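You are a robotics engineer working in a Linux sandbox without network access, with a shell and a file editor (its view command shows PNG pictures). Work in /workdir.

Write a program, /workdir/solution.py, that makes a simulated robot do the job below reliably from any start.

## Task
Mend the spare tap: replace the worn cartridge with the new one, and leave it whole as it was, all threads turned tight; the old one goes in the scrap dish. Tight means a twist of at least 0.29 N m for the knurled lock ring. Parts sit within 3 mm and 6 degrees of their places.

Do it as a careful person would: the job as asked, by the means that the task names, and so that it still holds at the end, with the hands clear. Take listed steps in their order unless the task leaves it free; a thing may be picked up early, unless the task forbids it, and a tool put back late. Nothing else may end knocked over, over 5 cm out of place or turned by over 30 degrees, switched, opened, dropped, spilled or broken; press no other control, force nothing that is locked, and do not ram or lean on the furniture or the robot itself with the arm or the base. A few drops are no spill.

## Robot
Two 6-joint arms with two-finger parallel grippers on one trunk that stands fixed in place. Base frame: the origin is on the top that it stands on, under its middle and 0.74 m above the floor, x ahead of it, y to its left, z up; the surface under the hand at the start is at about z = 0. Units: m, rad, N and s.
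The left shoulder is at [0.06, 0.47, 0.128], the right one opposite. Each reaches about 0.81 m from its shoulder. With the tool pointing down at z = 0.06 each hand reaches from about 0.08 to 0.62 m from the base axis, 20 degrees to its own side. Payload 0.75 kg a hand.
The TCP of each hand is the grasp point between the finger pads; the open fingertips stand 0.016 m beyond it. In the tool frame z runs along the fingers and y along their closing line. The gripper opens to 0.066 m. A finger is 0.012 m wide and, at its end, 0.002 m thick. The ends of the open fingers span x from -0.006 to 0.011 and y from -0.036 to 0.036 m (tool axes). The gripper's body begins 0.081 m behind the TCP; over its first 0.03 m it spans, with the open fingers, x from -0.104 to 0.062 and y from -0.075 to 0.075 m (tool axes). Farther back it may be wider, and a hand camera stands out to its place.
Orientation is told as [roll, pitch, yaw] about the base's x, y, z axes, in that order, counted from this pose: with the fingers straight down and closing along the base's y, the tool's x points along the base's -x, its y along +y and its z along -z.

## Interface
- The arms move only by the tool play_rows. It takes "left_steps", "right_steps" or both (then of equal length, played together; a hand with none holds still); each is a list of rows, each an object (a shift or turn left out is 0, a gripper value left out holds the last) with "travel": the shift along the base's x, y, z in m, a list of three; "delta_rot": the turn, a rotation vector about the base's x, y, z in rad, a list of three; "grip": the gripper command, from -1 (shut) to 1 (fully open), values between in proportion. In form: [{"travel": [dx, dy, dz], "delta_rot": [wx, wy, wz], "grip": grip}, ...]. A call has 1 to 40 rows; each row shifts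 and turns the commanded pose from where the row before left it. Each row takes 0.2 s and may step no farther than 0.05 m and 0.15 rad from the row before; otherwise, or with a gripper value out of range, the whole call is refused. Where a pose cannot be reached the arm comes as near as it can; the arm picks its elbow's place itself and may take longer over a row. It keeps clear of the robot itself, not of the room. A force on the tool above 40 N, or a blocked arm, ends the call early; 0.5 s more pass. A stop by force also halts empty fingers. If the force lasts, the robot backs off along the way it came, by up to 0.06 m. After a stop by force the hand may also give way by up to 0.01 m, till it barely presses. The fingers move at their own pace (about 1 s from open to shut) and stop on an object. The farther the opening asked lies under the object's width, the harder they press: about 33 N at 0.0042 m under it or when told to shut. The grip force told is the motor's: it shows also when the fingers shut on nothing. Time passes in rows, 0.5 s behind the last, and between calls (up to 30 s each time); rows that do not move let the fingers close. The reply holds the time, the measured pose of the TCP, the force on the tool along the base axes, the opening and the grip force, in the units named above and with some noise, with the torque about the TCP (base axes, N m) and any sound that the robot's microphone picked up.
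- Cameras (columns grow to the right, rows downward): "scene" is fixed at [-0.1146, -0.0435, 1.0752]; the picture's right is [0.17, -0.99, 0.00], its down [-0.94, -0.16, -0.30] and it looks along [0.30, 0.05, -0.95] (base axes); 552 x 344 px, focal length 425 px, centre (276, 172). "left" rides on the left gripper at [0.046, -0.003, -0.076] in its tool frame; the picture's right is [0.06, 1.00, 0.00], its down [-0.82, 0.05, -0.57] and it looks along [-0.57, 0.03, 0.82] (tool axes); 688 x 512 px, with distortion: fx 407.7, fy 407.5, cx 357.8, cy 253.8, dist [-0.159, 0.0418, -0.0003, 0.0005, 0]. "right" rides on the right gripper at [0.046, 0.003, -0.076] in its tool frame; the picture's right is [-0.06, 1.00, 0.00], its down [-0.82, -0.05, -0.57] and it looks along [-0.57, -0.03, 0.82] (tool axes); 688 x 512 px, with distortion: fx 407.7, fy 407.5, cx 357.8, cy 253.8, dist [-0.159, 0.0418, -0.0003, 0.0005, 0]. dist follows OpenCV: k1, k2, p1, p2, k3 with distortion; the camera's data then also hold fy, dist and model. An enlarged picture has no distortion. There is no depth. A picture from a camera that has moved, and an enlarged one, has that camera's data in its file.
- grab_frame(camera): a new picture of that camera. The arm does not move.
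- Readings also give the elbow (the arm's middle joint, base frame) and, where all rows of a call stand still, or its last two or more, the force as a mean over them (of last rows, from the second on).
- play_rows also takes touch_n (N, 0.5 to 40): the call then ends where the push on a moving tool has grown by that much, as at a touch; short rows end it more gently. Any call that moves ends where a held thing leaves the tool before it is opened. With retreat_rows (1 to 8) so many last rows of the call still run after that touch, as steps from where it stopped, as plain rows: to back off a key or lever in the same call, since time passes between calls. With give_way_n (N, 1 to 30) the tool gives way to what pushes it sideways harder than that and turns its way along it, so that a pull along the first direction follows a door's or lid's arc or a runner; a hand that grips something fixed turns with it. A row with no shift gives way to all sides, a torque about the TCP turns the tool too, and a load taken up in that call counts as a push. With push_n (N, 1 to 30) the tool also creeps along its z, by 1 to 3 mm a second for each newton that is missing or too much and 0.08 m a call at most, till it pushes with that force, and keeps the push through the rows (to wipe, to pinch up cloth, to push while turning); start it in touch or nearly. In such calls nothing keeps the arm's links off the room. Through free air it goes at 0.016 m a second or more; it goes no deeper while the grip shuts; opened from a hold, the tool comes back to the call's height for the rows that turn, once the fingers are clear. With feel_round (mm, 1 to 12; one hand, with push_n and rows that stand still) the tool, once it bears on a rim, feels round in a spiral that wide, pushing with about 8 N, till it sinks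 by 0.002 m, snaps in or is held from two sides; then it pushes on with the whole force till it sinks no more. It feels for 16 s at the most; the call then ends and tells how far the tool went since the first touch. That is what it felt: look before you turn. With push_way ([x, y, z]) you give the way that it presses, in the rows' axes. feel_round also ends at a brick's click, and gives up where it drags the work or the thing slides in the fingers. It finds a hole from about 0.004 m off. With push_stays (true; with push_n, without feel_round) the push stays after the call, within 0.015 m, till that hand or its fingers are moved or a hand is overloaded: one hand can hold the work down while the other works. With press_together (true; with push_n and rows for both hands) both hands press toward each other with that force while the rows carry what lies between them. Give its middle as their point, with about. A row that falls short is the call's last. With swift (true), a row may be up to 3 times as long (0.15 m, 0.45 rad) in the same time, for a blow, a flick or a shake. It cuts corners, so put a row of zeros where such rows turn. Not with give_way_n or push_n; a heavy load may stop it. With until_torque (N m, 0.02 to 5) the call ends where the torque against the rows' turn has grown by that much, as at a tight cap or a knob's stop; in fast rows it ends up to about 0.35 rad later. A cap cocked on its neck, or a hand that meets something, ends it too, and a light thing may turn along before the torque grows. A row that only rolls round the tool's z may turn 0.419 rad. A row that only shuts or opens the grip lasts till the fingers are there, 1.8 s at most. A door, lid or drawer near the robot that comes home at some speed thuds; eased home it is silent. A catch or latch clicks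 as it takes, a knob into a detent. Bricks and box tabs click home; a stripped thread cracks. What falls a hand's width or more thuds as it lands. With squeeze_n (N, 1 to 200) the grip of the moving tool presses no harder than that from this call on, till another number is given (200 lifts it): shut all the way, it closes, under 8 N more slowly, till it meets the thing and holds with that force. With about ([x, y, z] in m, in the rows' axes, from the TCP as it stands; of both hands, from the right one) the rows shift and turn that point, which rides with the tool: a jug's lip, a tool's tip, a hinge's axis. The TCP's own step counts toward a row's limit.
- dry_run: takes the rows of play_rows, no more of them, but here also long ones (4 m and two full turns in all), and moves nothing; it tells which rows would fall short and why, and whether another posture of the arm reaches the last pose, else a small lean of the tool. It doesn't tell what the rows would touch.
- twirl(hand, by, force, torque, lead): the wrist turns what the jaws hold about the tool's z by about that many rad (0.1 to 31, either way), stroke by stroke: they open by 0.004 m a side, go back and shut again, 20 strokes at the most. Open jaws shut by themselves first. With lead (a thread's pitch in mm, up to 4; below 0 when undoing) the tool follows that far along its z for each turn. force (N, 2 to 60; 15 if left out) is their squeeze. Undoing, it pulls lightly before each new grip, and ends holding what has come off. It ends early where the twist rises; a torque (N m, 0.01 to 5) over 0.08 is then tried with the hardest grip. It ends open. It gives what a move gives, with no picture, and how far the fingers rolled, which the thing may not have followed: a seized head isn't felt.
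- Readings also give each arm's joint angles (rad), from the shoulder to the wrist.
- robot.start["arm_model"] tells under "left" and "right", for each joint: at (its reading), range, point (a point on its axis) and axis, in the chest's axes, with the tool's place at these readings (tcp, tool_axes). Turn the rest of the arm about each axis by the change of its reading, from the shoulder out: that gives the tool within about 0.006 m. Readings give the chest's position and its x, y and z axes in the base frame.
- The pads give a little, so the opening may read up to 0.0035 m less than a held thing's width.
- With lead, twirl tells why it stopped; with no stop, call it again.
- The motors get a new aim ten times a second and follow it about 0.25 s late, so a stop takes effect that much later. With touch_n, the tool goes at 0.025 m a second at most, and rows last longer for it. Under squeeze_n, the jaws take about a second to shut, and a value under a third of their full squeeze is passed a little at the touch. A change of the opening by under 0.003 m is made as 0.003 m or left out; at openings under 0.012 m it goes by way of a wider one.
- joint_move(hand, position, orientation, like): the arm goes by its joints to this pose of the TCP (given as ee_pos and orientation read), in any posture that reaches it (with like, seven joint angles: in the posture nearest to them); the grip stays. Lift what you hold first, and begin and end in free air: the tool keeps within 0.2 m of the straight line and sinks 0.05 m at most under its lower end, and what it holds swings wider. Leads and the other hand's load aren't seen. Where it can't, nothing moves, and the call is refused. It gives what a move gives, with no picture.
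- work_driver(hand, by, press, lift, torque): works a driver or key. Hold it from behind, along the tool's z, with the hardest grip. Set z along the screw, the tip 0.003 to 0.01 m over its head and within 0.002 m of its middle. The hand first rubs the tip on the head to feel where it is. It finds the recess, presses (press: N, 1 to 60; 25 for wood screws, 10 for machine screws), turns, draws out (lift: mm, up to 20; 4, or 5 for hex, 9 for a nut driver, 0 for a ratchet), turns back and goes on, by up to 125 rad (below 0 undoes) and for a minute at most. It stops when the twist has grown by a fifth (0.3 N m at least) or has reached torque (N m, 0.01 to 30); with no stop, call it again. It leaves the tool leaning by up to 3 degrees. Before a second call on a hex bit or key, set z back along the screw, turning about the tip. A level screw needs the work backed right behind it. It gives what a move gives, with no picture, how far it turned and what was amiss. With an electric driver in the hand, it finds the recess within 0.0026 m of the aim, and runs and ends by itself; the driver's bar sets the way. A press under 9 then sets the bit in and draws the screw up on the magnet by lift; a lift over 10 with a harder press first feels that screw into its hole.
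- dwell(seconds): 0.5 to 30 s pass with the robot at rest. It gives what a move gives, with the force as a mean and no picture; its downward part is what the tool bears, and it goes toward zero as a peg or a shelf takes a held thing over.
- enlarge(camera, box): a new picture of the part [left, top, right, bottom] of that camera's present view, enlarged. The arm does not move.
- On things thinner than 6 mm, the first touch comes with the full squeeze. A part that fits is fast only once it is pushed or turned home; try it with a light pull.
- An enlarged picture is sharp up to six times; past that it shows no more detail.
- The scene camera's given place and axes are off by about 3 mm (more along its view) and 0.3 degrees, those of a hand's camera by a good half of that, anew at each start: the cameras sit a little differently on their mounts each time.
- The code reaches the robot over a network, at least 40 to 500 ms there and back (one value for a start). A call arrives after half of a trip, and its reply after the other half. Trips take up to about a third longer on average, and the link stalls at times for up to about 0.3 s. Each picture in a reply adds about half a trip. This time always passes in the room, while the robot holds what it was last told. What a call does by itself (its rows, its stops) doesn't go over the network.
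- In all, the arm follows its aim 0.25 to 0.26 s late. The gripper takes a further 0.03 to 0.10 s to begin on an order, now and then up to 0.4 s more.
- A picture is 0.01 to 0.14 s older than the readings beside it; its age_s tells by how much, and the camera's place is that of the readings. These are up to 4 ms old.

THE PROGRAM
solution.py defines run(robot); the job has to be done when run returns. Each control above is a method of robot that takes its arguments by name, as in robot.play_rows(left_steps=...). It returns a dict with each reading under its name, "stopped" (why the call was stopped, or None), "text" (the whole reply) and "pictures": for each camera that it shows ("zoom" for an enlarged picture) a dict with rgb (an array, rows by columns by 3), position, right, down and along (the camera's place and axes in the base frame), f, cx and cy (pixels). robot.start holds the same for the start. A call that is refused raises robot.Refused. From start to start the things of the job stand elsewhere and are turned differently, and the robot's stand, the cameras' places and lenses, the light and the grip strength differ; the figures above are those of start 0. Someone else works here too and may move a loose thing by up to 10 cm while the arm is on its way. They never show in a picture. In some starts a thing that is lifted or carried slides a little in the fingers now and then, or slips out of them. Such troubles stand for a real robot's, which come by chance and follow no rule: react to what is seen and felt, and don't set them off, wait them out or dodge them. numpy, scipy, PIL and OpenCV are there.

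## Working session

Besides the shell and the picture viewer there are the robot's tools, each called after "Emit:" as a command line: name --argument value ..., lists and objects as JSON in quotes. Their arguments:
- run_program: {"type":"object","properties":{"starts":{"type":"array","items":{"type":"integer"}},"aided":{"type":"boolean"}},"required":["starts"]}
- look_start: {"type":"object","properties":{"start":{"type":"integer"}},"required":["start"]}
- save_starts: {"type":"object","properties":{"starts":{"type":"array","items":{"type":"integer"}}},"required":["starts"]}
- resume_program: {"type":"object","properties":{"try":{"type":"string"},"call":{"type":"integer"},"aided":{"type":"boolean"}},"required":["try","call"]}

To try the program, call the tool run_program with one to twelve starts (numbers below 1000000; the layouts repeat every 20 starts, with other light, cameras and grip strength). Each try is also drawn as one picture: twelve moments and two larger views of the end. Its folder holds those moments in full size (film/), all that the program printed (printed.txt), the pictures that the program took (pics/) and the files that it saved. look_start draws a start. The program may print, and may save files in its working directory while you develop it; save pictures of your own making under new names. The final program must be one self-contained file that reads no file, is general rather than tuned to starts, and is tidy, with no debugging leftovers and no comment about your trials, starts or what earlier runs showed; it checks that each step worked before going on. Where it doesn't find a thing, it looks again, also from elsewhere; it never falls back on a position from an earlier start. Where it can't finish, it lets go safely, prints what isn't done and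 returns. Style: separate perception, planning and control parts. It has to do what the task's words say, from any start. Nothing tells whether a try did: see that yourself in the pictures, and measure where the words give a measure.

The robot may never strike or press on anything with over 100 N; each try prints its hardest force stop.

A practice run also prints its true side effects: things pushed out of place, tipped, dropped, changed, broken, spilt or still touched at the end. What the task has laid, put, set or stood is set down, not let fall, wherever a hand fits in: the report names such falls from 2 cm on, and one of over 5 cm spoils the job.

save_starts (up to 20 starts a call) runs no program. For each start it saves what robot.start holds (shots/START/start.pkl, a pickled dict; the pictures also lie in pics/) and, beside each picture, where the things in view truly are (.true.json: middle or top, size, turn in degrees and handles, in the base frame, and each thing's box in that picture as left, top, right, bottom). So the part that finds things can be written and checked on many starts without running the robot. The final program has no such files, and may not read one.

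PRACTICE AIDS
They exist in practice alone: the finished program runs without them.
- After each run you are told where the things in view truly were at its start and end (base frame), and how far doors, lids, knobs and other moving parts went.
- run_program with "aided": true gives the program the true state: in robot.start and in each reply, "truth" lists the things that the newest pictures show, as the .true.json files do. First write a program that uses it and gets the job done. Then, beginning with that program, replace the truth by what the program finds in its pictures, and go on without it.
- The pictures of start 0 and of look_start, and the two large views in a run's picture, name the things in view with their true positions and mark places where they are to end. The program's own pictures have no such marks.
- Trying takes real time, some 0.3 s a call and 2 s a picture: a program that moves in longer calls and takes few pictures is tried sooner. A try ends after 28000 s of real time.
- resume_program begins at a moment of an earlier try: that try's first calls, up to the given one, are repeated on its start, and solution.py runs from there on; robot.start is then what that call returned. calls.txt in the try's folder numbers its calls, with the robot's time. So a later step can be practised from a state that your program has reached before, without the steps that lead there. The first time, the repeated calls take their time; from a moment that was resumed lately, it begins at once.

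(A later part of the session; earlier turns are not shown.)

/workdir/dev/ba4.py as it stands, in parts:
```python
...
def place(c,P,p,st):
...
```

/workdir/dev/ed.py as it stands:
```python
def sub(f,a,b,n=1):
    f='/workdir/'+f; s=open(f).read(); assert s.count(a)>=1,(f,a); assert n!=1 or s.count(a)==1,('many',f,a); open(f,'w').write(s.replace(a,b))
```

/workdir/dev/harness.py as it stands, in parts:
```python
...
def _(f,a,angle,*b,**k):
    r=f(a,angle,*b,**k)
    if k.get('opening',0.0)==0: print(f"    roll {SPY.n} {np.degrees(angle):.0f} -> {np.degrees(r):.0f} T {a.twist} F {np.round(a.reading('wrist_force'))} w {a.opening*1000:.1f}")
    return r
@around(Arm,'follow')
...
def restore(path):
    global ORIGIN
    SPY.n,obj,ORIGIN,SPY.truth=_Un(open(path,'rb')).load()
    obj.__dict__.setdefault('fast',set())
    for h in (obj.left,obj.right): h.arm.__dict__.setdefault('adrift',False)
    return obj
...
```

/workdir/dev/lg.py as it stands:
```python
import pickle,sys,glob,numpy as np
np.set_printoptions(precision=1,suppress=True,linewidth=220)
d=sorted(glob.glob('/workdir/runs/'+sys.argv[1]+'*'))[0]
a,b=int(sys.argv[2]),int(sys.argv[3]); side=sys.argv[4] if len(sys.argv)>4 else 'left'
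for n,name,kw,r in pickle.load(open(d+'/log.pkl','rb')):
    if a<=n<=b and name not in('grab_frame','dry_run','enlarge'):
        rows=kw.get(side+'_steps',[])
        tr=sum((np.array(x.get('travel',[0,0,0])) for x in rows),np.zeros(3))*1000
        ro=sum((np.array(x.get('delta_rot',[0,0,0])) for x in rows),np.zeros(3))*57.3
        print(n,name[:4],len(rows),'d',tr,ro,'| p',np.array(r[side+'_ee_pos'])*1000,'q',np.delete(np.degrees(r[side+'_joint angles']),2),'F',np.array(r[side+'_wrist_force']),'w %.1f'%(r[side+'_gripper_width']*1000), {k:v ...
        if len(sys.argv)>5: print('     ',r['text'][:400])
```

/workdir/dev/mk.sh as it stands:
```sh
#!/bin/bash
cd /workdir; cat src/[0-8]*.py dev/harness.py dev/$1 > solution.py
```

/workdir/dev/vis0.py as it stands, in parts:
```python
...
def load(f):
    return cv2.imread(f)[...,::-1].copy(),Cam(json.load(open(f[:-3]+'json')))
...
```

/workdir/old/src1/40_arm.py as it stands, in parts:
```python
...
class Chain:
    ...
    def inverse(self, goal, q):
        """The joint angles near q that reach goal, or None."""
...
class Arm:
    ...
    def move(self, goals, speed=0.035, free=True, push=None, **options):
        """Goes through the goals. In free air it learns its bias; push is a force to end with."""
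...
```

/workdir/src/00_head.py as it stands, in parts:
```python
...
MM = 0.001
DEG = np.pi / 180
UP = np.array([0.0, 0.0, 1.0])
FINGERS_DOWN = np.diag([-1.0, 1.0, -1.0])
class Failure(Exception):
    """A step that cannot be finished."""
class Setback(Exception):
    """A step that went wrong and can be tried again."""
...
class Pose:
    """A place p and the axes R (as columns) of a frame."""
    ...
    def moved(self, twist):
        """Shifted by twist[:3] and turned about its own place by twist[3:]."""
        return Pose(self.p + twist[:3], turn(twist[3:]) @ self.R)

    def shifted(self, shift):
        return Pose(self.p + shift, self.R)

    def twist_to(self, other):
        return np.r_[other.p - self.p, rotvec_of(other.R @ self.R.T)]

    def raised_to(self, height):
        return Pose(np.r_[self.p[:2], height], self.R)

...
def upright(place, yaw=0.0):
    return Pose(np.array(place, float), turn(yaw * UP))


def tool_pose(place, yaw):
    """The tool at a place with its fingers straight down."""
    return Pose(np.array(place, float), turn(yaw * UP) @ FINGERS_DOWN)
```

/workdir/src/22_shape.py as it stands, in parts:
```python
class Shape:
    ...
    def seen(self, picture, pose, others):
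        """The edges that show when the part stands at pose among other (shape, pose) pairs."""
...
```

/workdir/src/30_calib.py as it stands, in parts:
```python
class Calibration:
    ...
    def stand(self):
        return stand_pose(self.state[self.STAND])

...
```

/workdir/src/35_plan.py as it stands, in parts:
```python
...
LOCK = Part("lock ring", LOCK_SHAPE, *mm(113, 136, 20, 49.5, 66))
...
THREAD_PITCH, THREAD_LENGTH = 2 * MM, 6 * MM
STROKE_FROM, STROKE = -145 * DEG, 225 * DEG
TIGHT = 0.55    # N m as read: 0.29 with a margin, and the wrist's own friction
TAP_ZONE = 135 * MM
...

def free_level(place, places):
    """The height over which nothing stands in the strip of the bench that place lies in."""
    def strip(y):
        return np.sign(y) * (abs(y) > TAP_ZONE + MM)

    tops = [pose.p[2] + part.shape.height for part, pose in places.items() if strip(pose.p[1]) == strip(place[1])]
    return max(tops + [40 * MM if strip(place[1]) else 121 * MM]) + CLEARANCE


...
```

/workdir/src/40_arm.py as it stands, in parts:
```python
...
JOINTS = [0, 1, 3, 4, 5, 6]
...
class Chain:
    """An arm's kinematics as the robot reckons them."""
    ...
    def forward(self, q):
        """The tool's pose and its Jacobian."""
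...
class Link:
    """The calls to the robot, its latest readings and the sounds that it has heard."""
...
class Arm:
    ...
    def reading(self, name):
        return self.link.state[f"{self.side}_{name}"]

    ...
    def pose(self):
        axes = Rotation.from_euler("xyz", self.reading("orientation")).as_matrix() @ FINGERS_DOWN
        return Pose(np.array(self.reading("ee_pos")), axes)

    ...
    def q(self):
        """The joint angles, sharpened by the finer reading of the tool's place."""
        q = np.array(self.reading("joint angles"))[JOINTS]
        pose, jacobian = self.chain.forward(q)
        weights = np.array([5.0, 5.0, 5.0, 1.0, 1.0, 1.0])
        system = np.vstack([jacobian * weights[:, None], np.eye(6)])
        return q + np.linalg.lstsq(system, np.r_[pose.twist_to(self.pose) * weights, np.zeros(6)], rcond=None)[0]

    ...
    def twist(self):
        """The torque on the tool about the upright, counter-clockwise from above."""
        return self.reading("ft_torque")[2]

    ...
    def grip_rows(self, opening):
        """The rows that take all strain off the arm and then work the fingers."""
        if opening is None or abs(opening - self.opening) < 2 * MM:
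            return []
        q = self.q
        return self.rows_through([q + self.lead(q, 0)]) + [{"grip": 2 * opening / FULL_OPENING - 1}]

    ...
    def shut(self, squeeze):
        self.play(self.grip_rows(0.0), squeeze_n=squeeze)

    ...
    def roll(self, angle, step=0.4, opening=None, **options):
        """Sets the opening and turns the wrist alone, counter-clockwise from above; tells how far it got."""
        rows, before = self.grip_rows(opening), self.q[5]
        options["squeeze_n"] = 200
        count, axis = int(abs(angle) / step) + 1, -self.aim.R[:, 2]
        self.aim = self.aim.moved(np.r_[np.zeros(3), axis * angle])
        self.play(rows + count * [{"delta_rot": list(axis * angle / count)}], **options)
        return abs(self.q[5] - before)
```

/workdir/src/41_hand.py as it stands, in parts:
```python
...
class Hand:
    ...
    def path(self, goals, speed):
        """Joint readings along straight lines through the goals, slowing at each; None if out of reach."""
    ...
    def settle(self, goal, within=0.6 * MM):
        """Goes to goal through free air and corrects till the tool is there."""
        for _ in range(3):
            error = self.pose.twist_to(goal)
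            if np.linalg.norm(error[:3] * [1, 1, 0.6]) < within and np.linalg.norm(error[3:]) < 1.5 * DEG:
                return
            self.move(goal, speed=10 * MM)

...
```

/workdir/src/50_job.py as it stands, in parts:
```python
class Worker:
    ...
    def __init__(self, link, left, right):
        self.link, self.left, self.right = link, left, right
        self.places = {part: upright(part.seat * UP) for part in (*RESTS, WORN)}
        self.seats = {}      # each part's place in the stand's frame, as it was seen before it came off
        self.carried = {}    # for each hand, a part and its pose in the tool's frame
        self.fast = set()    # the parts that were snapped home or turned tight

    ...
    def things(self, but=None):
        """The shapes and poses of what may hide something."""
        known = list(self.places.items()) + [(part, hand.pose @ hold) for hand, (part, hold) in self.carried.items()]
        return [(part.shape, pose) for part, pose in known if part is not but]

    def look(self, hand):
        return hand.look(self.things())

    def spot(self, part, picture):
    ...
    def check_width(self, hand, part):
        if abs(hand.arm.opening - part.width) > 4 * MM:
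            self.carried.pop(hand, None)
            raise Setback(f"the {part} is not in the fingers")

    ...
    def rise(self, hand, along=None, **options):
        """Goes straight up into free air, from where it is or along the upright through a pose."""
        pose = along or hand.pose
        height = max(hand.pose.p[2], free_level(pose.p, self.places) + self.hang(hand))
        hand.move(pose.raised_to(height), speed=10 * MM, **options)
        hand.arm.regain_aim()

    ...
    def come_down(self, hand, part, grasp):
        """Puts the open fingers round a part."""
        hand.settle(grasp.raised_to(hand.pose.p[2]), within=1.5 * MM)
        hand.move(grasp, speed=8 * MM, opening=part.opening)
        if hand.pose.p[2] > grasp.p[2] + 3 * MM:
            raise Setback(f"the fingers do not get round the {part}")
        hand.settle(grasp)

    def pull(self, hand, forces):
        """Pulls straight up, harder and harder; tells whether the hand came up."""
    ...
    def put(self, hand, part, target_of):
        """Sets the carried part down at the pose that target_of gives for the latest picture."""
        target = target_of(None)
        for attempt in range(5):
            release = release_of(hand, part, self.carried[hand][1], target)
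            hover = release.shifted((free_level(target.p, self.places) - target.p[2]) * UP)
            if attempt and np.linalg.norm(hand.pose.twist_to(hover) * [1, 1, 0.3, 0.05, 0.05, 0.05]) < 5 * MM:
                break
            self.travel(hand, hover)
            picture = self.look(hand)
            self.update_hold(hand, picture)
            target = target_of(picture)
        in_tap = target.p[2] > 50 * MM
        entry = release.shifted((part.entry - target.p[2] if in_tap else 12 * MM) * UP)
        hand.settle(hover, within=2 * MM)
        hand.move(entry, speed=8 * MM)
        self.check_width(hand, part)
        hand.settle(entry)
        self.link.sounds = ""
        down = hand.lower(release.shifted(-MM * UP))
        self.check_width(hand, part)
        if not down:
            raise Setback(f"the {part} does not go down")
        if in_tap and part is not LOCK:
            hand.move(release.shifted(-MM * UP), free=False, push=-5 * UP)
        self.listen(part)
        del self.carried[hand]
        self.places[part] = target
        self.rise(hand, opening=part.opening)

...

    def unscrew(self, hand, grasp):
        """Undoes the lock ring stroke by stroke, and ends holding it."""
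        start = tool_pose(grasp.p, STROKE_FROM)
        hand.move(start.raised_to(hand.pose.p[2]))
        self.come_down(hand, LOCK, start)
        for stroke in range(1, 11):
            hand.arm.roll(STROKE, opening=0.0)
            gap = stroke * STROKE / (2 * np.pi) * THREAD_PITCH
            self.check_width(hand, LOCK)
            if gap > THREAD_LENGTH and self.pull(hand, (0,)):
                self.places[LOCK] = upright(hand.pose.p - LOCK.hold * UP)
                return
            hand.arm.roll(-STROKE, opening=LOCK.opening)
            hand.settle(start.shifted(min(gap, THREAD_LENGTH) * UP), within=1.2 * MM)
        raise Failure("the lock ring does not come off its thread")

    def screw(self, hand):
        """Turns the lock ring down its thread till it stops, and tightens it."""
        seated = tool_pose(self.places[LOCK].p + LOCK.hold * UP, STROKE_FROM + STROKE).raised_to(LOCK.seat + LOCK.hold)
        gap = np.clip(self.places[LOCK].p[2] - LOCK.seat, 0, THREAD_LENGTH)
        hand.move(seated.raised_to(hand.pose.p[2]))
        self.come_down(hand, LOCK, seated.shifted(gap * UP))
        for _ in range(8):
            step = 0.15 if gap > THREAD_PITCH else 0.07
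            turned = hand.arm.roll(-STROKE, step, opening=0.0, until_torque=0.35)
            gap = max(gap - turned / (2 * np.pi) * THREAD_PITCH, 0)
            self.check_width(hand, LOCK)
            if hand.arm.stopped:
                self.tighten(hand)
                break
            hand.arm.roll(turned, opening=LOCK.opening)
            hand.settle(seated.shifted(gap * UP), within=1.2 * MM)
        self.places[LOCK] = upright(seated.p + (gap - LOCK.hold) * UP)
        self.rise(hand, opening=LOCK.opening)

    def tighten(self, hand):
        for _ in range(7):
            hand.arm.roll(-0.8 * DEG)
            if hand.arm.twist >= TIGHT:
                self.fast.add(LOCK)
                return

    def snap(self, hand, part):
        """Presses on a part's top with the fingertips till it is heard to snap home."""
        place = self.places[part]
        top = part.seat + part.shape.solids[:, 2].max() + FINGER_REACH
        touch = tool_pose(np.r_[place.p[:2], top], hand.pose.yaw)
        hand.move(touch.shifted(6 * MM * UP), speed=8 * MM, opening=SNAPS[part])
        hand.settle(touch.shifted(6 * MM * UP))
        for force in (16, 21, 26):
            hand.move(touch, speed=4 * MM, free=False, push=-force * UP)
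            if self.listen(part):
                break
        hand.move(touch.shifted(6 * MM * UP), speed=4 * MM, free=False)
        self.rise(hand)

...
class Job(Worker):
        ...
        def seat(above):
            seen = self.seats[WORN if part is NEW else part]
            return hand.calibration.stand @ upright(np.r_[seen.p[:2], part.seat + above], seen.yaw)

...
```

```bash
cd /workdir; python3 dev/lg.py 026 212 224; cat > dev/e18.py <<'E'
def main(robot):
    link=Link(robot); link.state['arm_model']=pickle.load(open('/workdir/runs/021_start14/start.pkl','rb'))['arm_model']
    def call(rows,**k):
        r=link.call('play_rows',left_steps=rows,**k); return r
    def q6(): return np.degrees(link.state['left_joint angles'][6])
    def ax(): return -(Rotation.from_euler("xyz", link.state["left_orientation"]).as_matrix() @ FINGERS_DOWN)[:,2]
    A=np.array([0.0067,0.0125,0.1447]); A/=np.linalg.norm(A)
    def roll(deg,step=0.07,tag='',**k):
        n=int(abs(np.radians(deg))/step)+1; b=q6(); r=call([{'delta_rot':list(A*np.radians(deg)/n)}]*n,**k)
        print(tag,SPY.n,deg,'moved %.1f'%(q6()-b),'q6 %.1f'%q6(),'T',r['left_ft_torque'],'w',r['left_gripper_width'],'F',np.round(r['left_wrist_force']))
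    call([{'grip':-1}],squeeze_n=200); print(q6())
    for i in range(5): roll(-1)
    roll(10); roll(10); roll(-30,tag='20 before',until_torque=0.25)
    for i in range(3): roll(-0.8)
    roll(6);roll(6); roll(-22,tag='10 before',until_torque=0.25)
    for i in range(3): roll(-0.8)
    roll(7); roll(-17,tag='5 before',until_torque=0.25)
    roll(-0.8)
    roll(40); roll(-55,tag='40 before',until_torque=0.35)
    for i in range(3): roll(-0.8)
    link.call('grab_frame',camera='left')
    print(SPY.truth.get('tap stand'),SPY.truth.get('knurled lock ring'))
E
dev/mk.sh e18.py
```

```text
212 play 29 d [ 2.3 -0.1  0.8] [ -10.2  -21.2 -223.5] | p [166.4 -25.7 135.1] q [ 76.4  29.4  65.5   3.9  82.7 -68.6] F [ 0.7 -5.1  4.8] w 48.6 {}
213 play 12 d [-0.5  0.9 -0.3] [ 10.5  19.8 223.8] | p [167.5 -26.9 135.4] q [ 76.3  29.4  65.5   3.8  82.2 155.1] F [ 1.5 -6.1  1.2] w 65.6 {}
214 play 6 d [-2.  -0.5 -2.2] [-0.1  0.1 -0.2] | p [166.4 -26.4 133.7] q [ 76.3  29.4  65.8   4.   82.  155.5] F [ 0.   0.1 -0.1] w 65.6 {}
215 play 5 d [-0.1  0.3 -0.3] [0.1 0.  0. ] | p [166.5 -25.6 133.6] q [ 76.3  29.4  65.8   4.   82.2 155.5] F [-2.3  8.5 -3.9] w 65.6 {}
216 play 5 d [-0.1  0.  -0.2] [0. 0. 0.] | p [165.9 -26.8 133.3] q [ 76.3  29.4  65.9   4.3  81.9 155.5] F [ 0.3 -0.6 -0.5] w 65.6 {}
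217 play 40 d [ 1.6 -0.2  0.2] [  -7.6  -13.7 -149.1] | p [165.6 -25.6 132.9] q [76.3 29.5 65.9  4.2 82.3  6. ] F [-3.8  8.4  0.9] w 50.3 {}
218 play 19 d [0. 0. 0.] [ -3.7  -6.9 -74.6] | p [166.6 -25.6 133. ] q [ 76.2  29.5  65.8   4.2  82.3 -67.6] F [-4.5  8.6 -0.8] w 48.6 {}
219 play 12 d [ 0.7  1.1 -0.3] [ 11.8  19.5 224. ] | p [167.6 -26.  132.7] q [ 76.1  29.5  65.8   4.2  82.1 154.5] F [  2.6 -10.5   3.3] w 65.6 {}
220 play 6 d [-2.2 -0.5 -1. ] [-0.  -0.2 -0.2] | p [166.3 -24.  129.6] q [ 76.3  29.5  66.5   3.9  81.9 155.5] F [-2.3  9.6 -4.7] w 65.6 {}
221 play 6 d [-0.  -0.6  1. ] [-0.2  0.   0. ] | p [167.  -27.2 132.6] q [ 76.3  29.5  65.9   3.9  81.6 155.5] F [ 1.9 -6.2  1. ] w 65.6 {}
222 play 6 d [-0.4  0.4 -0.3] [0.1 0.1 0. ] | p [165.4 -24.  131. ] q [ 76.4  29.5  66.3   4.1  82.3 155.5] F [-2.3  9.4 -4.2] w 65.6 {}
223 play 40 d [ 1.2  1.4 -0.7] [  -7.4  -12.3 -149.3] | p [186.3 -30.2 135.1] q [74.8 29.5 65.4  2.6 80.  38.4] F [-0.1 -2.9  2.3] w 0.0 {'stopped': 'stopped in row 32 (left hand): the held thing left the tool; the commanded pose is now the measured one'}
224 play 14 d [-0.6  1.7 54.9] [-0.  -0.  -0.6] | p [185.4 -29.6 186.4] q [74.9 29.8 55.2  2.7 90.6 38.3] F [-3.9 11.9 -7.5] w 18.0 {}
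```

Emit:
resume_program --try "026_start14" --call 222 --aided true

```text
start 14: the program ran to its end; ended at 637 s after 27 calls; force stops 0; side effects: mx nut is still touched; picture: runs/027_start14/film.png
truly, at the start (base frame, m): new cartridge middle [0.218, -0.205, 0.047], turned -60.0 degrees; cover dome middle [0.173, -0.02, 0.129], turned -90.0 degrees; tap handle middle [0.14, -0.02, 0.168], turned -90.0 degrees; scrap dish inside top [0.118, -0.295, 0.013], turned -90.0 degrees; yellow t-shirt middle [0.319, -0.557, 0.037], its own corners (two of the hem, then the upper outer ends) [[0.323, -0.636, 0.006], [0.315, -0.564, 0.006], [0.417, -0.508, 0.006], [0.242, -0.612, 0.006]], the middle of its top edge [0.342, -0.473, 0.01], 21% lying open; washing basket middle [0.328, -0.56, 0.04], turned 0.0 degrees; scrap dish middle [0.118, -0.295, 0.022], turned -90.0 degrees; trap leaflet middle [0.617, 0.412, 0.133], turned -90.0 degrees
truly, at the end (base frame, m): new cartridge middle [0.174, -0.021, 0.128], turned -90.0 degrees; thrust ring middle [0.174, -0.02, 0.128], turned -91.0 degrees; heat limit ring middle [0.219, 0.194, 0.023], turned -90.0 degrees; knurled lock ring middle [0.174, -0.021, 0.123], turned 126.0 degrees; cover dome middle [0.139, 0.214, 0.029], turned -90.0 degrees; tap handle middle [0.124, 0.146, 0.025], turned -91.0 degrees; worn cartridge middle [0.119, -0.294, 0.051], turned -90.0 degrees; scrap dish inside top [0.118, -0.295, 0.013], turned -90.0 degrees; tap stand middle [0.181, -0.048, 0.065], turned -90.0 degrees; tap parts board middle [0.158, -0.02, 0.01], turned -90.0 degrees; scrap dish middle [0.118, -0.295, 0.022], turned -90.0 degrees; tap leaflet middle [0.39, 0.066, 0.133], turned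 -88.0 degrees; yellow t-shirt middle [0.319, -0.557, 0.037], its own corners (two of the hem, then the upper outer ends) [[0.323, -0.636, 0.006], [0.315, -0.564, 0.006], [0.417, -0.508, 0.006], [0.242, -0.612, 0.006]], the middle of its top edge [0.342, -0.473, 0.01], 21% lying open; washing basket middle [0.328, -0.56, 0.04], turned 0.0 degrees; filter leaflet middle [0.617, -0.02, 0.133], turned -90.0 degrees
```

```bash
cd /workdir; cat runs/027*/notes.txt
```

```text
155.50074559850543
 2 -1 moved 0.0 q6 155.5 T [-0.33, -0.08, 0.22] w 0.0503 F [-3. 10. -0.]
 3 -1 moved -0.1 q6 155.4 T [-0.3, 0.07, 0.36] w 0.0503 F [-2. 10. -1.]
 4 -1 moved -0.8 q6 154.6 T [0.37, 0.07, 0.39] w 0.0503 F [ 1. -4.  1.]
 5 -1 moved -1.0 q6 153.6 T [-0.28, -0.02, 0.46] w 0.0503 F [-4. 13. -1.]
 6 -1 moved -1.2 q6 152.4 T [-0.28, -0.06, 0.43] w 0.05 F [-3. 12. -3.]
 7 10 moved 7.3 q6 159.7 T [0.07, -0.01, -0.21] w 0.05 F [ 1. -4.  2.]
 8 10 moved 10.2 q6 169.9 T [0.23, -0.11, -0.13] w 0.05 F [ 1. -1.  4.]
  ! 9 stopped in row 5 (left hand): the torque grew by the amount asked; the commanded pose is now the measured one
20 before 9 -30 moved -13.5 q6 156.4 T [0.3, 0.3, -0.23] w 0.05 F [ 2. -8.  6.]
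 10 -0.8 moved 0.0 q6 156.4 T [0.32, 0.29, -0.06] w 0.05 F [ 2. -9.  6.]
 11 -0.8 moved 0.0 q6 156.4 T [0.37, 0.27, 0.07] w 0.05 F [ 2. -8.  5.]
 12 -0.8 moved -0.1 q6 156.3 T [0.22, 0.06, 0.32] w 0.05 F [ 0. -5.  3.]
 13 6 moved 3.4 q6 159.7 T [-0.27, -0.41, -0.21] w 0.05 F [-1.  2.  0.]
 14 6 moved 6.5 q6 166.2 T [-0.03, -0.32, -0.07] w 0.05 F [ 1. -2.  2.]
  ! 15 stopped in row 5 (left hand): the torque grew by the amount asked; the commanded pose is now the measured one
10 before 15 -22 moved -12.2 q6 154.0 T [0.35, 0.34, -0.28] w 0.0496 F [ 3. -9.  6.]
 16 -0.8 moved 0.1 q6 154.1 T [0.02, 0.33, -0.13] w 0.0496 F [1. 2. 0.]
 17 -0.8 moved 0.0 q6 154.1 T [0.28, 0.32, 0.04] w 0.0496 F [ 3. -7.  5.]
 18 -0.8 moved -0.1 q6 154.0 T [-0.09, -0.03, 0.31] w 0.0496 F [-2.  5. -1.]
 19 7 moved 5.0 q6 159.0 T [-0.28, -0.25, -0.15] w 0.0496 F [-1.  5.  0.]
  ! 20 stopped in row 5 (left hand): the torque grew by the amount asked; the commanded pose is now the measured one
5 before 20 -17 moved -12.4 q6 146.6 T [0.34, 0.4, -0.31] w 0.0486 F [ 3. -9.  6.]
 21 -0.8 moved 0.1 q6 146.7 T [0.15, 0.31, -0.16] w 0.0486 F [-0. -0.  2.]
  SHORT 22 left hand out of reach, approached as far as the arm can row 8 (row 8: joint 6 at its end (1 is at the shoulder); short by 0.002 m and 0.052 rad)
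 22 40 moved 28.3 q6 175.0 T [0.58, -0.43, -0.09] w 0.0486 F [  1. -13.   8.]
  ! 23 stopped in row 10 (left hand): the torque grew by the amount asked; the commanded pose is now the measured one
40 before 23 -55 moved -33.0 q6 142.0 T [0.41, 0.39, -0.34] w 0.0486 F [  3. -10.   7.]
 24 -0.8 moved 0.1 q6 142.1 T [-0.08, 0.23, -0.11] w 0.0486 F [ 0.  4. -0.]
 25 -0.8 moved 0.0 q6 142.1 T [-0.33, -0.03, 0.1] w 0.0486 F [-2.  6.  0.]
 26 -0.8 moved 0.0 q6 142.1 T [-0.28, 0.0, 0.25] w 0.0486 F [-2.  6.  1.]
{'name': 'tap stand', 'centre': [0.181, -0.048, 0.065], 'size': [0.274, 0.125, 0.112], 'yaw': -90.0, 'tilt': 0, 'foot_top_z': [0.009, 0.121]} {'name': 'knurled lock ring', 'centre': [0.174, -0.021, 0.123], 'size': [0.049, 0.049, 0.021], 'yaw': 126.0, 'tilt': 0, 'foot_top_z': [0.113, 0.134]}
```

```bash
cd /workdir; python3 - <<'E'
import pickle,glob
for f in sorted(glob.glob('runs/*/log.pkl')):
    try: log=pickle.load(open(f,'rb'))
    except Exception as e: continue
    v=[r.get(s+'_finger_force',0) for *_,r in log for s in('left','right') if isinstance(r,dict)]
    T=[r.get('left_ft_torque',[0,0,0])[2] for *_,r in log if isinstance(r,dict)]+[0]
    if v and max(v)>5: print(f,max(v),min(T),max(T))
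E
sed -n 135,199p src/20_camera.py; sed -n 1,75p src/21_bench.py
```

```text
runs/005_start0/log.pkl 26.2 -0.07 0.08
runs/005_start12/log.pkl 25.9 -0.09 0.1
runs/007_start12/log.pkl 32.9 -0.05 0.05
runs/008_start12/log.pkl 33.1 -0.05 0.06
runs/009_start12/log.pkl 33.5 -0.08 0.06
runs/010_start12/log.pkl 33.3 -0.35 0.11
runs/011_start12/log.pkl 33.5 -0.08 0.07
runs/012_start12/log.pkl 33.6 -0.05 0.1
runs/013_start12/log.pkl 33.7 -0.24 0.53
runs/014_start12/log.pkl 33.5 -0.06 0.08
runs/019_start14/log.pkl 32.5 -0.06 0.06
runs/021_start14/log.pkl 32.8 -0.15 0.08
runs/022_start14/log.pkl 32.8 -0.1 0.1
runs/026_start14/log.pkl 32.4 -0.06 0.57
runs/027_start14/log.pkl 32.1 -0.34 0.46
    bend = np.minimum(before[pick] - 2 * middle[pick] + after[pick], -1e-6)
    return steps[best] + 0.5 * np.clip(0.5 * (before[pick] - after[pick]) / bend, -1, 1), peaks[pick]


@dataclass
class Edges:
    """Points on edges, with the edges' directions and the side that is brighter."""
    points: np.ndarray
    tangents: np.ndarray
    outward: np.ndarray

    @staticmethod
    def line(start, end, outward, count):
        points = np.linspace(start, end, count + 2)[1:-1]
        return Edges(points, np.tile(unit(end - start), (count, 1)), np.tile(np.array(outward, float), (count, 1)))

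    @staticmethod
    def circle(radius, height, count, sign=1):
        angles = (np.arange(count) + 0.5) * 2 * np.pi / count
        radial = np.stack([np.cos(angles), np.sin(angles), 0 * angles], 1)
        return Edges(radius * radial + height * UP, np.cross(UP, radial), sign * radial)

    @staticmethod
    def join(groups):
        return Edges(*(np.vstack([getattr(g, name) for g in groups]) for name in ("points", "tangents", "outward")))

    def __getitem__(self, keep):
        return Edges(self.points[keep], self.tangents[keep], self.outward[keep])

    def __len__(self):
        return len(self.points)

    def placed(self, pose):
        return Edges(pose.apply(self.points), self.tangents @ pose.R.T, self.outward @ pose.R.T)

    def match(self, picture, image, reach, least):
        """The edge points that were found, with their pixels and normals."""
        pixels, normals = picture.normals(self.points, self.tangents, self.outward)
        offset, strength = find_edges(image, pixels, normals, reach)
        found = (strength > least) & picture.shows(pixels)
        return found, (pixels + offset[:, None] * normals)[found], normals[found]


def robust_fit(residual, x, information, scale, rounds=3):
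    """Gauss-Newton with Cauchy weights and a prior at zero; gives x and the data's information."""
    for _ in range(rounds):
        r = residual(x)
        jacobian = np.array([(residual(x + 1e-6 * e) - r) / 1e-6 for e in np.eye(len(x))]).T
        weighted = jacobian.T / (1 + (r / scale) ** 2)
        normal = weighted @ jacobian
        x = x - np.linalg.solve(normal + information, weighted @ r + information @ x)
    return x, normal


def hidden(points, eye, capsules):
    """Which points lie behind one of the capsules (start, end, radius) as seen from eye."""
    blocked = np.zeros(len(points), bool)
    sight = points[:, None] + (eye - points)[:, None] * np.linspace(0.01, 0.98, 60)[:, None]
    for start, end, radius in capsules:
        axis = end - start
        share = np.clip((sight - start) @ axis / (axis @ axis + 1e-12), 0, 1)
        blocked |= np.linalg.norm(sight - start - share[..., None] * axis, axis=2).min(1) < radius
    return blocked


BENCH_TONES = "light", "warm"    # the board is lighter than the table, wood is warmer than the stand


def board_edges():
    lines = []
    for side in (1, -1):
        start, end = (np.array([x, side * BOARD_Y, BOARD_TOP]) for x in BOARD_X)
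        lines.append(Edges.line(start, end, (0, -side, 0), 30))
    for x, inward in zip(BOARD_X, (1, -1)):
        start, end = (np.array([x, y, BOARD_TOP]) for y in (-BOARD_Y, BOARD_Y))
        lines.append(Edges.line(start, end, (inward, 0, 0), 90))
    return Edges.join(lines)


def stand_edges(eye):
    """The outline of the tap's dark stand as it shows from eye."""
    def line(start, end, outward, count):
        return Edges.line(np.array(start), np.array(end), outward, count)

    front, back = PLATE_X
    z = BOARD_TOP if eye[0] < front else PLATE_TOP
    lines = [line((front, -PLATE_Y, z), (front, PLATE_Y, z), (-1, 0, 0), 40)]
    if eye[0] < back:
        lines.append(line((back, -PLATE_Y, WALL_TOP), (back, PLATE_Y, WALL_TOP), (1, 0, 0), 30))
    if eye[0] < WALL_FRONT - 15 * MM:
        lines.append(line((WALL_FRONT, -PLATE_Y, WALL_TOP), (WALL_FRONT, PLATE_Y, WALL_TOP), (1, 0, 0), 16))
    for side in (1, -1):
        y, outside = side * PLATE_Y, side * eye[1] > PLATE_Y
        z, x = (BOARD_TOP, back) if outside else (PLATE_TOP, WALL_FRONT)
        lines += [line((front, y, z), (0.05, y, z), (0, side, 0), 24),
                  line((x, y, 0.02), (x, y, WALL_TOP), (outside, side * (not outside), 0), 12)]
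    return Edges.join(lines)


def behind_wall(points, eye):
    share = (PLATE_X[1] - 2 * MM - points[:, 0]) / (eye[0] - points[:, 0] + 1e-9)
    crossing = points + (eye - points) * share[:, None]
    return ((share > 0) & (share < 1) & (abs(points[:, 0] - PLATE_X[1]) > 6 * MM)
            & (abs(crossing[:, 1]) < PLATE_Y + 4 * MM) & (crossing[:, 2] < WALL_TOP + 3 * MM))


def stand_pose(offset):
    """The stand's frame from its offset (x, y, turn) on the board."""
    return upright((offset[0], offset[1], 0), offset[2])


def unhidden(edges, picture, stand, things):
    """Those of the bench's edges that neither the tap nor one of the things (shape, pose) covers."""
    edges = edges[picture.shows(picture.project(edges.points))]
    points, eye = stand.inverse().apply(edges.points), stand.inverse().apply(picture.pose.p)
    covered = hidden(points, eye, TAP_BODY) | behind_wall(points, eye)
    for shape, pose in things:
        covered |= shape.hides(pose.inverse().apply(edges.points), pose.inverse().apply(picture.pose.p), 2 * MM)
    return edges[~covered]


def visible_bench(picture, stand, things):
    """The board's edges and the stand's, as far as they show."""
    outline = stand_edges(stand.inverse().apply(picture.pose.p)).placed(stand)
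    return [unhidden(edges, picture, stand, things) for edges in (board_edges(), outline)]


def edge_score(picture, slopes, edges):
    """How well edges agree with the picture's gradient."""
    pixels, normals = picture.normals(edges.points, edges.tangents, edges.outward)
    rise = (sample(slopes, pixels) * normals).sum(-1)
    return (np.tanh(rise) * picture.shows(pixels)).sum(-1)


def slopes_of(image, blur):
    """Gradient of the smoothed log image, scaled so that a clear edge gives about 1."""
    smooth = cv2.GaussianBlur(np.log(image + 10), (0, 0), blur)
    return np.dstack(np.gradient(smooth)[::-1]) * blur * 6
```

```bash
cd /workdir; python3 - <<'E'
import sys; sys.path.insert(0,'/workdir/dev')
from ed import sub
J='src/50_job.py'
s=open('/workdir/'+J).read()
a=s.index('    def unscrew(self'); b=s.index('    def snap(self')
s=s[:a]+'''    def unscrew(self, hand, grasp):
        """Undoes the lock ring stroke by stroke, and ends holding it."""
        start = tool_pose(grasp.p, STROKE_FROM)
        hand.move(start.raised_to(hand.pose.p[2]))
        self.come_down(hand, LOCK, start)
        for stroke in range(1, 11):
            hand.arm.shut(LOCK.squeeze)
            self.check_width(hand, LOCK)
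            if stroke == 1:
                self.break_loose(hand)
            else:
                hand.arm.roll(STROKE)
            gap = stroke * STROKE / (2 * np.pi) * THREAD_PITCH
            if gap > THREAD_LENGTH and self.pull(hand, (0,)):
                self.places[LOCK] = upright(hand.pose.p - LOCK.hold * UP)
                return
            hand.arm.roll(-STROKE, opening=LOCK.opening)
            hand.settle(start.shifted(min(gap, THREAD_LENGTH) * UP), within=1.2 * MM)
        raise Failure("the lock ring does not come off its thread")

    @staticmethod
    def break_loose(hand):
        """The first stroke, which begins slowly and is given up if the ring does not yield."""
        hand.arm.roll(STROKE / 4, SLOW_ROLL)
        if hand.arm.twist < -SEATED:
            raise Setback("the lock ring does not turn")
        hand.arm.roll(STROKE * 3 / 4)

    def screw(self, hand):
        """Turns the lock ring down its thread till it seats, and tightens it."""
        seated = tool_pose(self.places[LOCK].p, STROKE_FROM + STROKE).raised_to(LOCK.seat + LOCK.hold)
        gap = np.clip(self.places[LOCK].p[2] - LOCK.seat, 0, THREAD_LENGTH)
        hand.move(seated.raised_to(hand.pose.p[2]))
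        self.come_down(hand, LOCK, seated.shifted(gap * UP))
        for _ in range(8):
            hand.arm.shut(LOCK.squeeze)
            self.check_width(hand, LOCK)
            if self.run_down(hand):
                self.tighten(hand)
                break
            gap = max(gap - STROKE / (2 * np.pi) * THREAD_PITCH, 0)
            hand.arm.roll(STROKE, opening=LOCK.opening)
            hand.settle(seated.shifted(gap * UP), within=1.2 * MM)
        self.places[LOCK] = upright(seated.p + (gap - LOCK.hold) * UP)
        self.rise(hand, opening=LOCK.opening)

    @staticmethod
    def run_down(hand):
        """One stroke down the thread, in pieces; tells whether it met the seat."""
        for piece, share in enumerate((0.04, 0.24, 0.24, 0.24, 0.24)):
            hand.arm.roll(-STROKE * share, SLOW_ROLL, **{"until_torque": SEATED} if piece else {})
            if hand.arm.stopped or hand.arm.twist > SEATED:
                return True
        return False

    def tighten(self, hand):
        """Turns on by small steps; the fingers may slide over the knurl before they bite."""
        twists = []
        for _ in range(24):
            hand.arm.roll(-1.5 * DEG)
            twists.append(hand.arm.twist)
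            if twists[-1] >= TIGHT + 0.08 or (len(twists) >= 4 and max(twists[-3:]) < SEATED):
                break
        if max(twists[-12:]) >= TIGHT and twists[-1] >= SEATED:
            self.fast.add(LOCK)

'''+s[b:]
open('/workdir/'+J,'w').write(s)
sub('src/35_plan.py',"TIGHT = 0.55    # N m as read: 0.29 with a margin, and the wrist's own friction","SLOW_ROLL = 0.1    # rad a row\nSEATED = 0.23      # N m as read, well over what the free thread takes\nTIGHT = 0.42       # N m as read: 0.29, the wrist's own friction and a margin")
sub('src/40_arm.py','''        rows, before = self.grip_rows(opening), self.q[5]
        options["squeeze_n"] = 200
''','''        rows = self.grip_rows(opening)
''')
sub('src/40_arm.py','''        return abs(self.q[5] - before)
''','')
sub('src/40_arm.py','counter-clockwise from above; tells how far it got."""','counter-clockwise from above."""')
sub(J,'''        return hand.look(self.things())
''','''        """A hand's picture; what sits on the tap follows the stand to where that is seen."""
        picture = hand.look(self.things())
        shift, self.stand = hand.calibration.stand @ self.stand.inverse(), hand.calibration.stand
        self.places = {part: shift @ place if on_tap(place) else place for part, place in self.places.items()}
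        return picture
''')
sub(J,"        self.seats = {} ","        self.stand = upright((0, 0, 0))\n        self.seats = {} ")
sub(J,"in_tap = target.p[2] > 50 * MM","in_tap = on_tap(target)")
sub('src/35_plan.py','def free_level(','''def on_tap(place):
    return place.p[2] > 60 * MM


def free_level(''')
H='dev/harness.py'
sub(H,"""    r=f(a,angle,*b,**k)
    if k.get('opening',0.0)==0: print(f"    roll {SPY.n} {np.degrees(angle):.0f} -> {np.degrees(r):.0f} T {a.twist} F {np.round(a.reading('wrist_force'))} w {a.opening*1000:.1f}")
    return r""","""    q=a.q[5]; f(a,angle,*b,**k)
    if k.get('opening') is None: print(f" [{SPY.n}: {np.degrees(a.q[5]-q):.0f} T{a.twist} w{a.opening*1000:.1f}]",end='')
    else: print()""")
sub(H,"obj.__dict__.setdefault('fast',set())","obj.__dict__.setdefault('fast',set()); obj.__dict__.setdefault('stand',obj.left.calibration.stand)")
E
echo "def main(robot):
    do_steps(restore('/workdir/runs/022_start14/cp_10.pkl'),11)" > dev/_res.py; dev/mk.sh _res.py
```

```text
(no output)
```

Emit:
resume_program --try "022_start14" --call 178 --aided true

```text
start 14: the program ran to its end; ended at 839 s after 154 calls; force stops 0; side effects: none; picture: runs/028_start14/film.png
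truly, at the start (base frame, m): new cartridge middle [0.218, -0.205, 0.047], turned -60.0 degrees; cover dome middle [0.173, -0.02, 0.129], turned -90.0 degrees; tap handle middle [0.14, -0.02, 0.168], turned -90.0 degrees; scrap dish inside top [0.118, -0.295, 0.013], turned -90.0 degrees; yellow t-shirt middle [0.319, -0.557, 0.037], its own corners (two of the hem, then the upper outer ends) [[0.323, -0.636, 0.006], [0.315, -0.564, 0.006], [0.417, -0.508, 0.006], [0.242, -0.612, 0.006]], the middle of its top edge [0.342, -0.473, 0.01], 21% lying open; washing basket middle [0.328, -0.56, 0.04], turned 0.0 degrees; scrap dish middle [0.118, -0.295, 0.022], turned -90.0 degrees; trap leaflet middle [0.617, 0.412, 0.133], turned -90.0 degrees
truly, at the end (base frame, m): cover dome middle [0.173, -0.02, 0.129], turned -90.0 degrees; tap handle middle [0.139, -0.019, 0.168], turned -91.0 degrees; worn cartridge middle [0.119, -0.294, 0.051], turned -90.0 degrees; scrap dish inside top [0.118, -0.295, 0.013], turned -90.0 degrees; scrap dish middle [0.118, -0.295, 0.022], turned -90.0 degrees; yellow t-shirt middle [0.319, -0.557, 0.037], its own corners (two of the hem, then the upper outer ends) [[0.323, -0.636, 0.006], [0.315, -0.564, 0.006], [0.417, -0.508, 0.006], [0.242, -0.612, 0.006]], the middle of its top edge [0.342, -0.473, 0.01], 21% lying open; washing basket middle [0.328, -0.56, 0.04], turned 0.0 degrees; tap leaflet middle [0.39, 0.066, 0.133], turned -88.0 degrees; tap stand middle [0.18, -0.047, 0.065], turned -90.0 degrees; tap parts board middle [0.158, -0.02, 0.01], turned -90.0 degrees; trap leaflet middle [0.617, 0.412, 0.133], turned -90.0 degrees
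```

```bash
cd /workdir; cat runs/028*/notes.txt
```

```text
== 11 put back the lock ring (call 178, t 0)
  look 180 l at [-44 303  72] 92 0.86 inn [-0.2 -0.5 -0. ] st [-0.  -2.1  0.1]
    near lock ring 0.81 110 [-44.7 302.    8.9] err [ 0.3 -1.  -0.6] (yaw -120)
  look 185 l at [ -1  -3 195] 85 0.90 inn [-0.2 -0.2  0.2] st [ 0.1 -1.7  0.1]
    held lock ring 0.83 91 [ -1.2  -2.2 176.3] err [-0.2 -1.2  0.8] (yaw -120) slide [ 0.9  0.2 -0.9 -0.2  0.3  0. ]
    lower True calls 189-192 miss [ 0.1 -0.3  0.7 -0.3  0.4  0. ] F [ -3.  10. -12.]
  look 194 l at [  0  -1 197] 126 0.89 inn [ 0.  -0.   0.1] st [ 0.  -1.2  0.1]
    near lock ring 0.83 97 [ -0.3  -0.9 118.9] err [-0.3 -0.9  0.4] (yaw -120)
 [201: -9 T0.0 w50.0] [202: -54 T0.07 w50.0] [203: -54 T0.06 w50.0] [204: -54 T0.06 w50.0] [205: -53 T0.09 w50.0]
 [210: -8 T0.1 w49.0] [211: -54 T0.09 w48.6] [212: -54 T0.08 w48.6] [213: -54 T0.12 w48.6] [214: -54 T0.07 w48.6]
 [218: -9 T0.1 w50.3] [219: -54 T0.11 w50.3] [220: -54 T0.08 w50.3] [221: -54 T0.12 w50.3] [222: -54 T0.03 w50.3]
 [226: -9 T0.07 w48.6] [227: -54 T0.05 w48.6] [228: -54 T0.04 w48.6] [229: -54 T0.06 w48.6] [230: -54 T0.08 w48.6]
 [234: -8 T0.11 w50.3] [235: -54 T0.1 w50.0] [236: -54 T0.13 w50.3] [237: -54 T0.06 w50.3]  ! 238 stopped in row 9 (left hand): the torque grew by the amount asked; the commanded pose is now the measured one
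 [238: -37 T-0.2 w49.6] [239: 1 T0.08 w49.6] [240: -1 T0.22 w49.3] [241: -1 T0.22 w49.3] [242: -2 T0.21 w49.0]  look 246 l at [ -2   1 193] 128 0.90 inn [0.  0.3 0.1] st [-0.3 -0.9  0.1]
    near lock ring 0.83 99 [ -0.3  -0.4 113.9] err [-0.3 -0.4  1.4] (yaw -135)
 [251: -7 T0.44 w48.6] [252: -1 T0.46 w48.6] [253: -1 T0.58 w48.6]  look 256 l at [ -1   0 191] 129 0.92 inn [-0.1  0.2 -0.1] st [-0.3 -0.6  0.1]
    near lock ring 0.85 101 [ -0.3  -0.1 113.9] err [-0.3 -0.1  1.4] (yaw -141)
== 12 put back the heat limit ring (call 256, t 651)
  look 258 l at [ 46 213  75] 51 0.89 inn [-0.2 -0.7  0.6] st [-0.4 -0.4  0.1]
    near heat limit ring 0.59 67 [ 45.5 213.9  18.1] err [-0.5 -0.1 -0.4] (yaw -0)
  look 266 l at [  1   0 192] 73 0.95 inn [ 0.1  0.7 -0.7] st [-0.3 -0.5  0. ]
    held heat limit ring 0.80 70 [  0.5  -0.3 176.8] err [-0.5 -0.3  1.3] (yaw -0) slide [ 0.1  0.  -2.2  0.1  1.4 -0. ]
    lower True calls 270-272 miss [ 0.1  0.2  2.2 -0.1  0.3  0.1] F [ 0. -4.  3.]
  look 275 l at [  0   1 191] 104 0.89 inn [0.  0.2 0.2] st [-0.3 -0.4  0. ]
    near heat limit ring 0.62 50 [ -0.6  -0.7 134. ] err [-0.6 -0.7  0.5] (yaw -0)
== 13 put back the cover dome (call 275, t 696)
  look 277 l at [-33 234  74] 91 0.96 inn [ 0.1  0.2 -0.4] st [-0.1 -0.4 -0. ]
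    near cover dome 0.85 164 [-34.2 234.5   8.9] err [-0.2  0.5 -0.1] (yaw -0)
  SHORT 282 left hand out of reach, approached as far as the arm can row 11 (row 11: the arm would meet the robot's body; short by 0.025 m and 0.0 rad)
Trying again: the left hand was stopped on its way.
  look 286 l at [  0   0 210] 85 0.91 inn [ 0.2 -0.1  0.4] st [-0.2 -0.3 -0. ]
    held cover dome 0.86 125 [  0.   -0.1 172.7] err [ 0.  -0.1  0.7] (yaw -0) slide [-0.3  0.   0.2  0.1 -0.2 -0. ]
    lower True calls 288-292 miss [ 0.4 -1.   2.7 -0.6  0.6  0.2] F [ 3. -9.  6.]
  look 295 l at [ -1   0 191] 113 0.88 inn [-0.2  0.2 -0.1] st [-0.2 -0.2  0. ]
    near cover dome 0.57 106 [ -0.3  -0.6 109. ] err [-0.3 -0.6 -1. ] (yaw -0)
  ~ 300 snap
    push 300 -16.0 F [  2. -14.  27.] miss [-0.5 -0.2  0.8]
  look 304 l at [ -1   0 192] 109 0.87 inn [-0.1  0.1  0.4] st [-0.1 -0.1  0. ]
    near cover dome 0.86 160 [ -0.2   0.1 109. ] err [-0.2  0.1 -0. ] (yaw -0)
== 14 put back the handle (call 304, t 766)
  look 306 l at [-15 165  64] 44 0.83 inn [-0.1  0.2 -0.4] st [-0.2 -0.1  0. ]
    near handle 0.80 77 [-15.4 167.4   9. ] err [ 0.6  1.  -0.2] 1.9
  look 312 l at [  2   1 194] 41 0.89 inn [ 0.3 -0.1 -0.5] st [ 0. -0.  0.]
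    held handle 0.68 59 [  1.7   0.6 173.7] err [1.7 0.2 0.5] 1.1 slide [ 0.   0.1 -0.9 -0.1 -1.6  0.5]
    lower True calls 316-319 miss [ 0.  -0.8  2.3 -0.4 -0.2 -0.1] F [  2. -10.   5.]
  look 322 l at [  2  -1 210] 75 0.93 inn [0.  0.1 0. ] st [-0.  -0.1  0. ]
    near handle 0.63 61 [  1.8  -0.4 152. ] err [ 1.8  0.1 -1.2] 0.2
  ~ 327 snap
    push 327 -16.0 F [  4. -17.  33.] miss [ 1.  -0.4  2.3]
  look 331 l at [  2  -1 206] 75 0.95 inn [0.1 0.1 0.2] st [ 0.  -0.3  0. ]
    near handle 0.60 58 [  1.   0. 152.] err [ 2.  -0.4 -0.2] 0.7
== 15 take the left hand away (call 331, t 833)
== DONE (call 332, t 839)
   end tap handle [-34.   1. 168.] -91.0 0 [152. 184.]
   end cover dome [  0.   0. 129.] -90.0 0 [109. 149.]
   end heat limit ring [  0.   0. 138.] -90.0 0 [134. 143.]
   end knurled lock ring [  0.   0. 123.] 129.0 0 [113. 134.]
   end thrust ring [ -1.   1. 128.] -92.0 0 [126. 131.]
   end worn cartridge [ -54. -274.   51.] -90.0 0 [13. 88.]
   end new cartridge [  0.   0. 128.] -92.0 0 [ 91. 166.]
   end scrap dish [ -55. -275.   22.] -90.0 0 [ 9. 34.]
```

```bash
cd /workdir; python3 - <<'E'
import sys; sys.path.insert(0,'dev')
from lib import *
log=pickle.load(open('runs/028_start14/log.pkl','rb')); st=pickle.load(open('runs/021_start14/start.pkl','rb'))
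ch=Chain(st,'left')
def ik(goal,q):
    for _ in range(30):
        p,J=ch.forward(q); q=q+np.linalg.solve(J.T@J+1e-8*np.eye(6),J.T@p.twist_to(goal))
    return q
aim=None
for n,name,kw,r in log:
    if name=='joint_move' and kw['hand']=='left': aim=Pose(np.array(kw['position']),Rotation.from_euler('xyz',kw['orientation']).as_matrix()@FINGERS_DOWN); q=np.array(r['left_joint angles'])[JOINTS]; print(n,'jm')
    if name=='play_rows' and 'left_steps' in kw and aim is not None:
        mx=0
        for i,row in enumerate(kw['left_steps']):
            aim=aim.moved(np.r_[row.get('travel',[0,0,0]),row.get('delta_rot',[0,0,0])]); q=ik(aim,q); mx=max(mx,q[0])
            if n in(282,): print(n,i+1,aim.p*1000,np.degrees(q))
        if 240<n<285 and mx>1.33: print(n,'max q1 %.2f'%np.degrees(mx),np.degrees(q-np.array(r['left_joint angles'])[JOINTS]),[k for k in r if 'reach' in k])
E
```

```text
244 jm
245 max q1 76.66 [ 0.06 -1.29 -0.29 -0.21  0.01  0.23] []
247 max q1 76.66 [ 0.06 -1.89  0.11 -0.08 -0.11 -0.06] []
248 max q1 76.66 [ 0.06 -1.42 -0.4  -0.14 -0.23  0.16] []
249 max q1 76.66 [ 0.06 -1.32 -0.43  0.02  0.06 -0.06] []
250 max q1 76.66 [ 0.06 -1.42 -0.3   0.18  0.03  0.06] []
251 max q1 76.66 [ 0.06 -1.42 -0.3   0.08  0.15 -1.66] []
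252 max q1 76.66 [ 0.06 -1.42 -0.3   0.08  0.03 -1.96] []
253 max q1 76.66 [ 0.06 -1.42 -0.3   0.08  0.15 -2.26] []
254 max q1 76.66 [ 0.06 -1.27 -0.01 -0.02 -0.39 -0.09] []
255 max q1 76.66 [ 0.06 -1.25 -0.45  0.02  0.05 -0.07] []
257 max q1 76.66 [ 0.   -0.92  0.04  0.2  -0.44  0.1 ] []
265 max q1 76.61 [ 0.12 -1.67  0.04 -0.08 -0.31  0.21] []
267 max q1 76.61 [ 0.01 -1.52  0.08 -0.07 -0.24 -0.03] []
268 max q1 76.56 [ 0.01 -1.52 -0.07  0.04 -0.55 -0.09] []
269 max q1 76.55 [ 0.01 -1.51  0.04 -0.06 -0.6   0.25] []
270 max q1 76.57 [ 0.02 -1.51 -0.25  0.09 -0.06 -0.05] []
271 max q1 76.54 [ 0.02 -1.36 -0.44 -0.05 -0.35 -0.12] []
272 max q1 76.52 [ 0.02 -1.52  0.24  0.06 -0.69 -0.12] []
273 max q1 76.51 [ 0.02  0.1   0.85 -0.06 -0.57 -0.12] []
274 max q1 76.52 [ 0.02 -1.66  0.19  0.08 -0.58 -0.19] []
276 max q1 76.52 [ 0.23 -0.75  0.02  0.04 -0.3   0.34] []
282 1 [127.8  204.98  85.91] [ 73.91 -10.69 130.42   2.84  57.43 -16.17]
282 2 [130.54 183.4  113.6 ] [ 74.42  -9.31 123.08   2.91  63.32 -15.77]
282 3 [133.18 161.86 141.28] [ 74.86  -7.32 115.33   3.03  69.03 -15.42]
282 4 [136.14 140.48 168.94] [ 75.24  -4.78 107.08   3.08  74.68 -15.13]
282 5 [138.9  121.36 193.76] [ 75.55  -2.03  99.15   3.11  79.83 -14.89]
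282 6 [140.16 112.78 204.92] [ 75.67  -0.65  95.37   3.13  82.19 -14.8 ]
282 7 [140.89 107.94 211.23] [ 75.74   0.18  93.18   3.13  83.55 -14.75]
282 8 [141.21 105.78 214.05] [ 75.77   0.56  92.18   3.14  84.16 -14.73]
282 9 [146.64  71.42 214.56] [ 76.19   7.18  83.7    3.18  85.92 -14.35]
282 10 [152.08  37.12 215.13] [ 76.55  14.16  73.98   3.22  88.59 -14.04]
282 11 [158.75   3.13 215.76] [ 76.66  21.83  62.37   3.36  92.44 -13.83]
282 12 [161.55 -13.76 216.15] [ 76.66  26.09  55.52   3.71  94.97 -13.83]
282 13 [162.82 -21.34 216.32] [ 76.66  28.18  52.07   3.87  96.31 -13.81]
282 14 [163.39 -24.75 216.4 ] [ 76.66  29.16  50.42   3.95  96.97 -13.81]
282 15 [163.64 -26.28 216.43] [ 76.66  29.62  49.65   3.98  97.28 -13.8 ]
282 16 [163.84 -27.45 216.46] [ 76.66  29.97  49.06   4.    97.52 -13.8 ]
282 17 [163.86 -27.54 216.46] [ 76.66  29.99  49.02   4.    97.53 -13.8 ]
282 18 [163.86 -27.54 216.46] [ 76.66  29.99  49.02   4.    97.53 -13.8 ]
282 19 [163.96 -25.43 224.29] [ 76.66  28.85  49.45   3.83  97.29 -13.91]
282 max q1 76.66 [ -0.06  12.58 -22.06   0.51   7.56  -0.33] ['left hand out of reach, approached as far as the arm can']
283 max q1 76.51 [ -0.21  12.58 -21.94   0.82   7.55  -0.18] []
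284 jm
```

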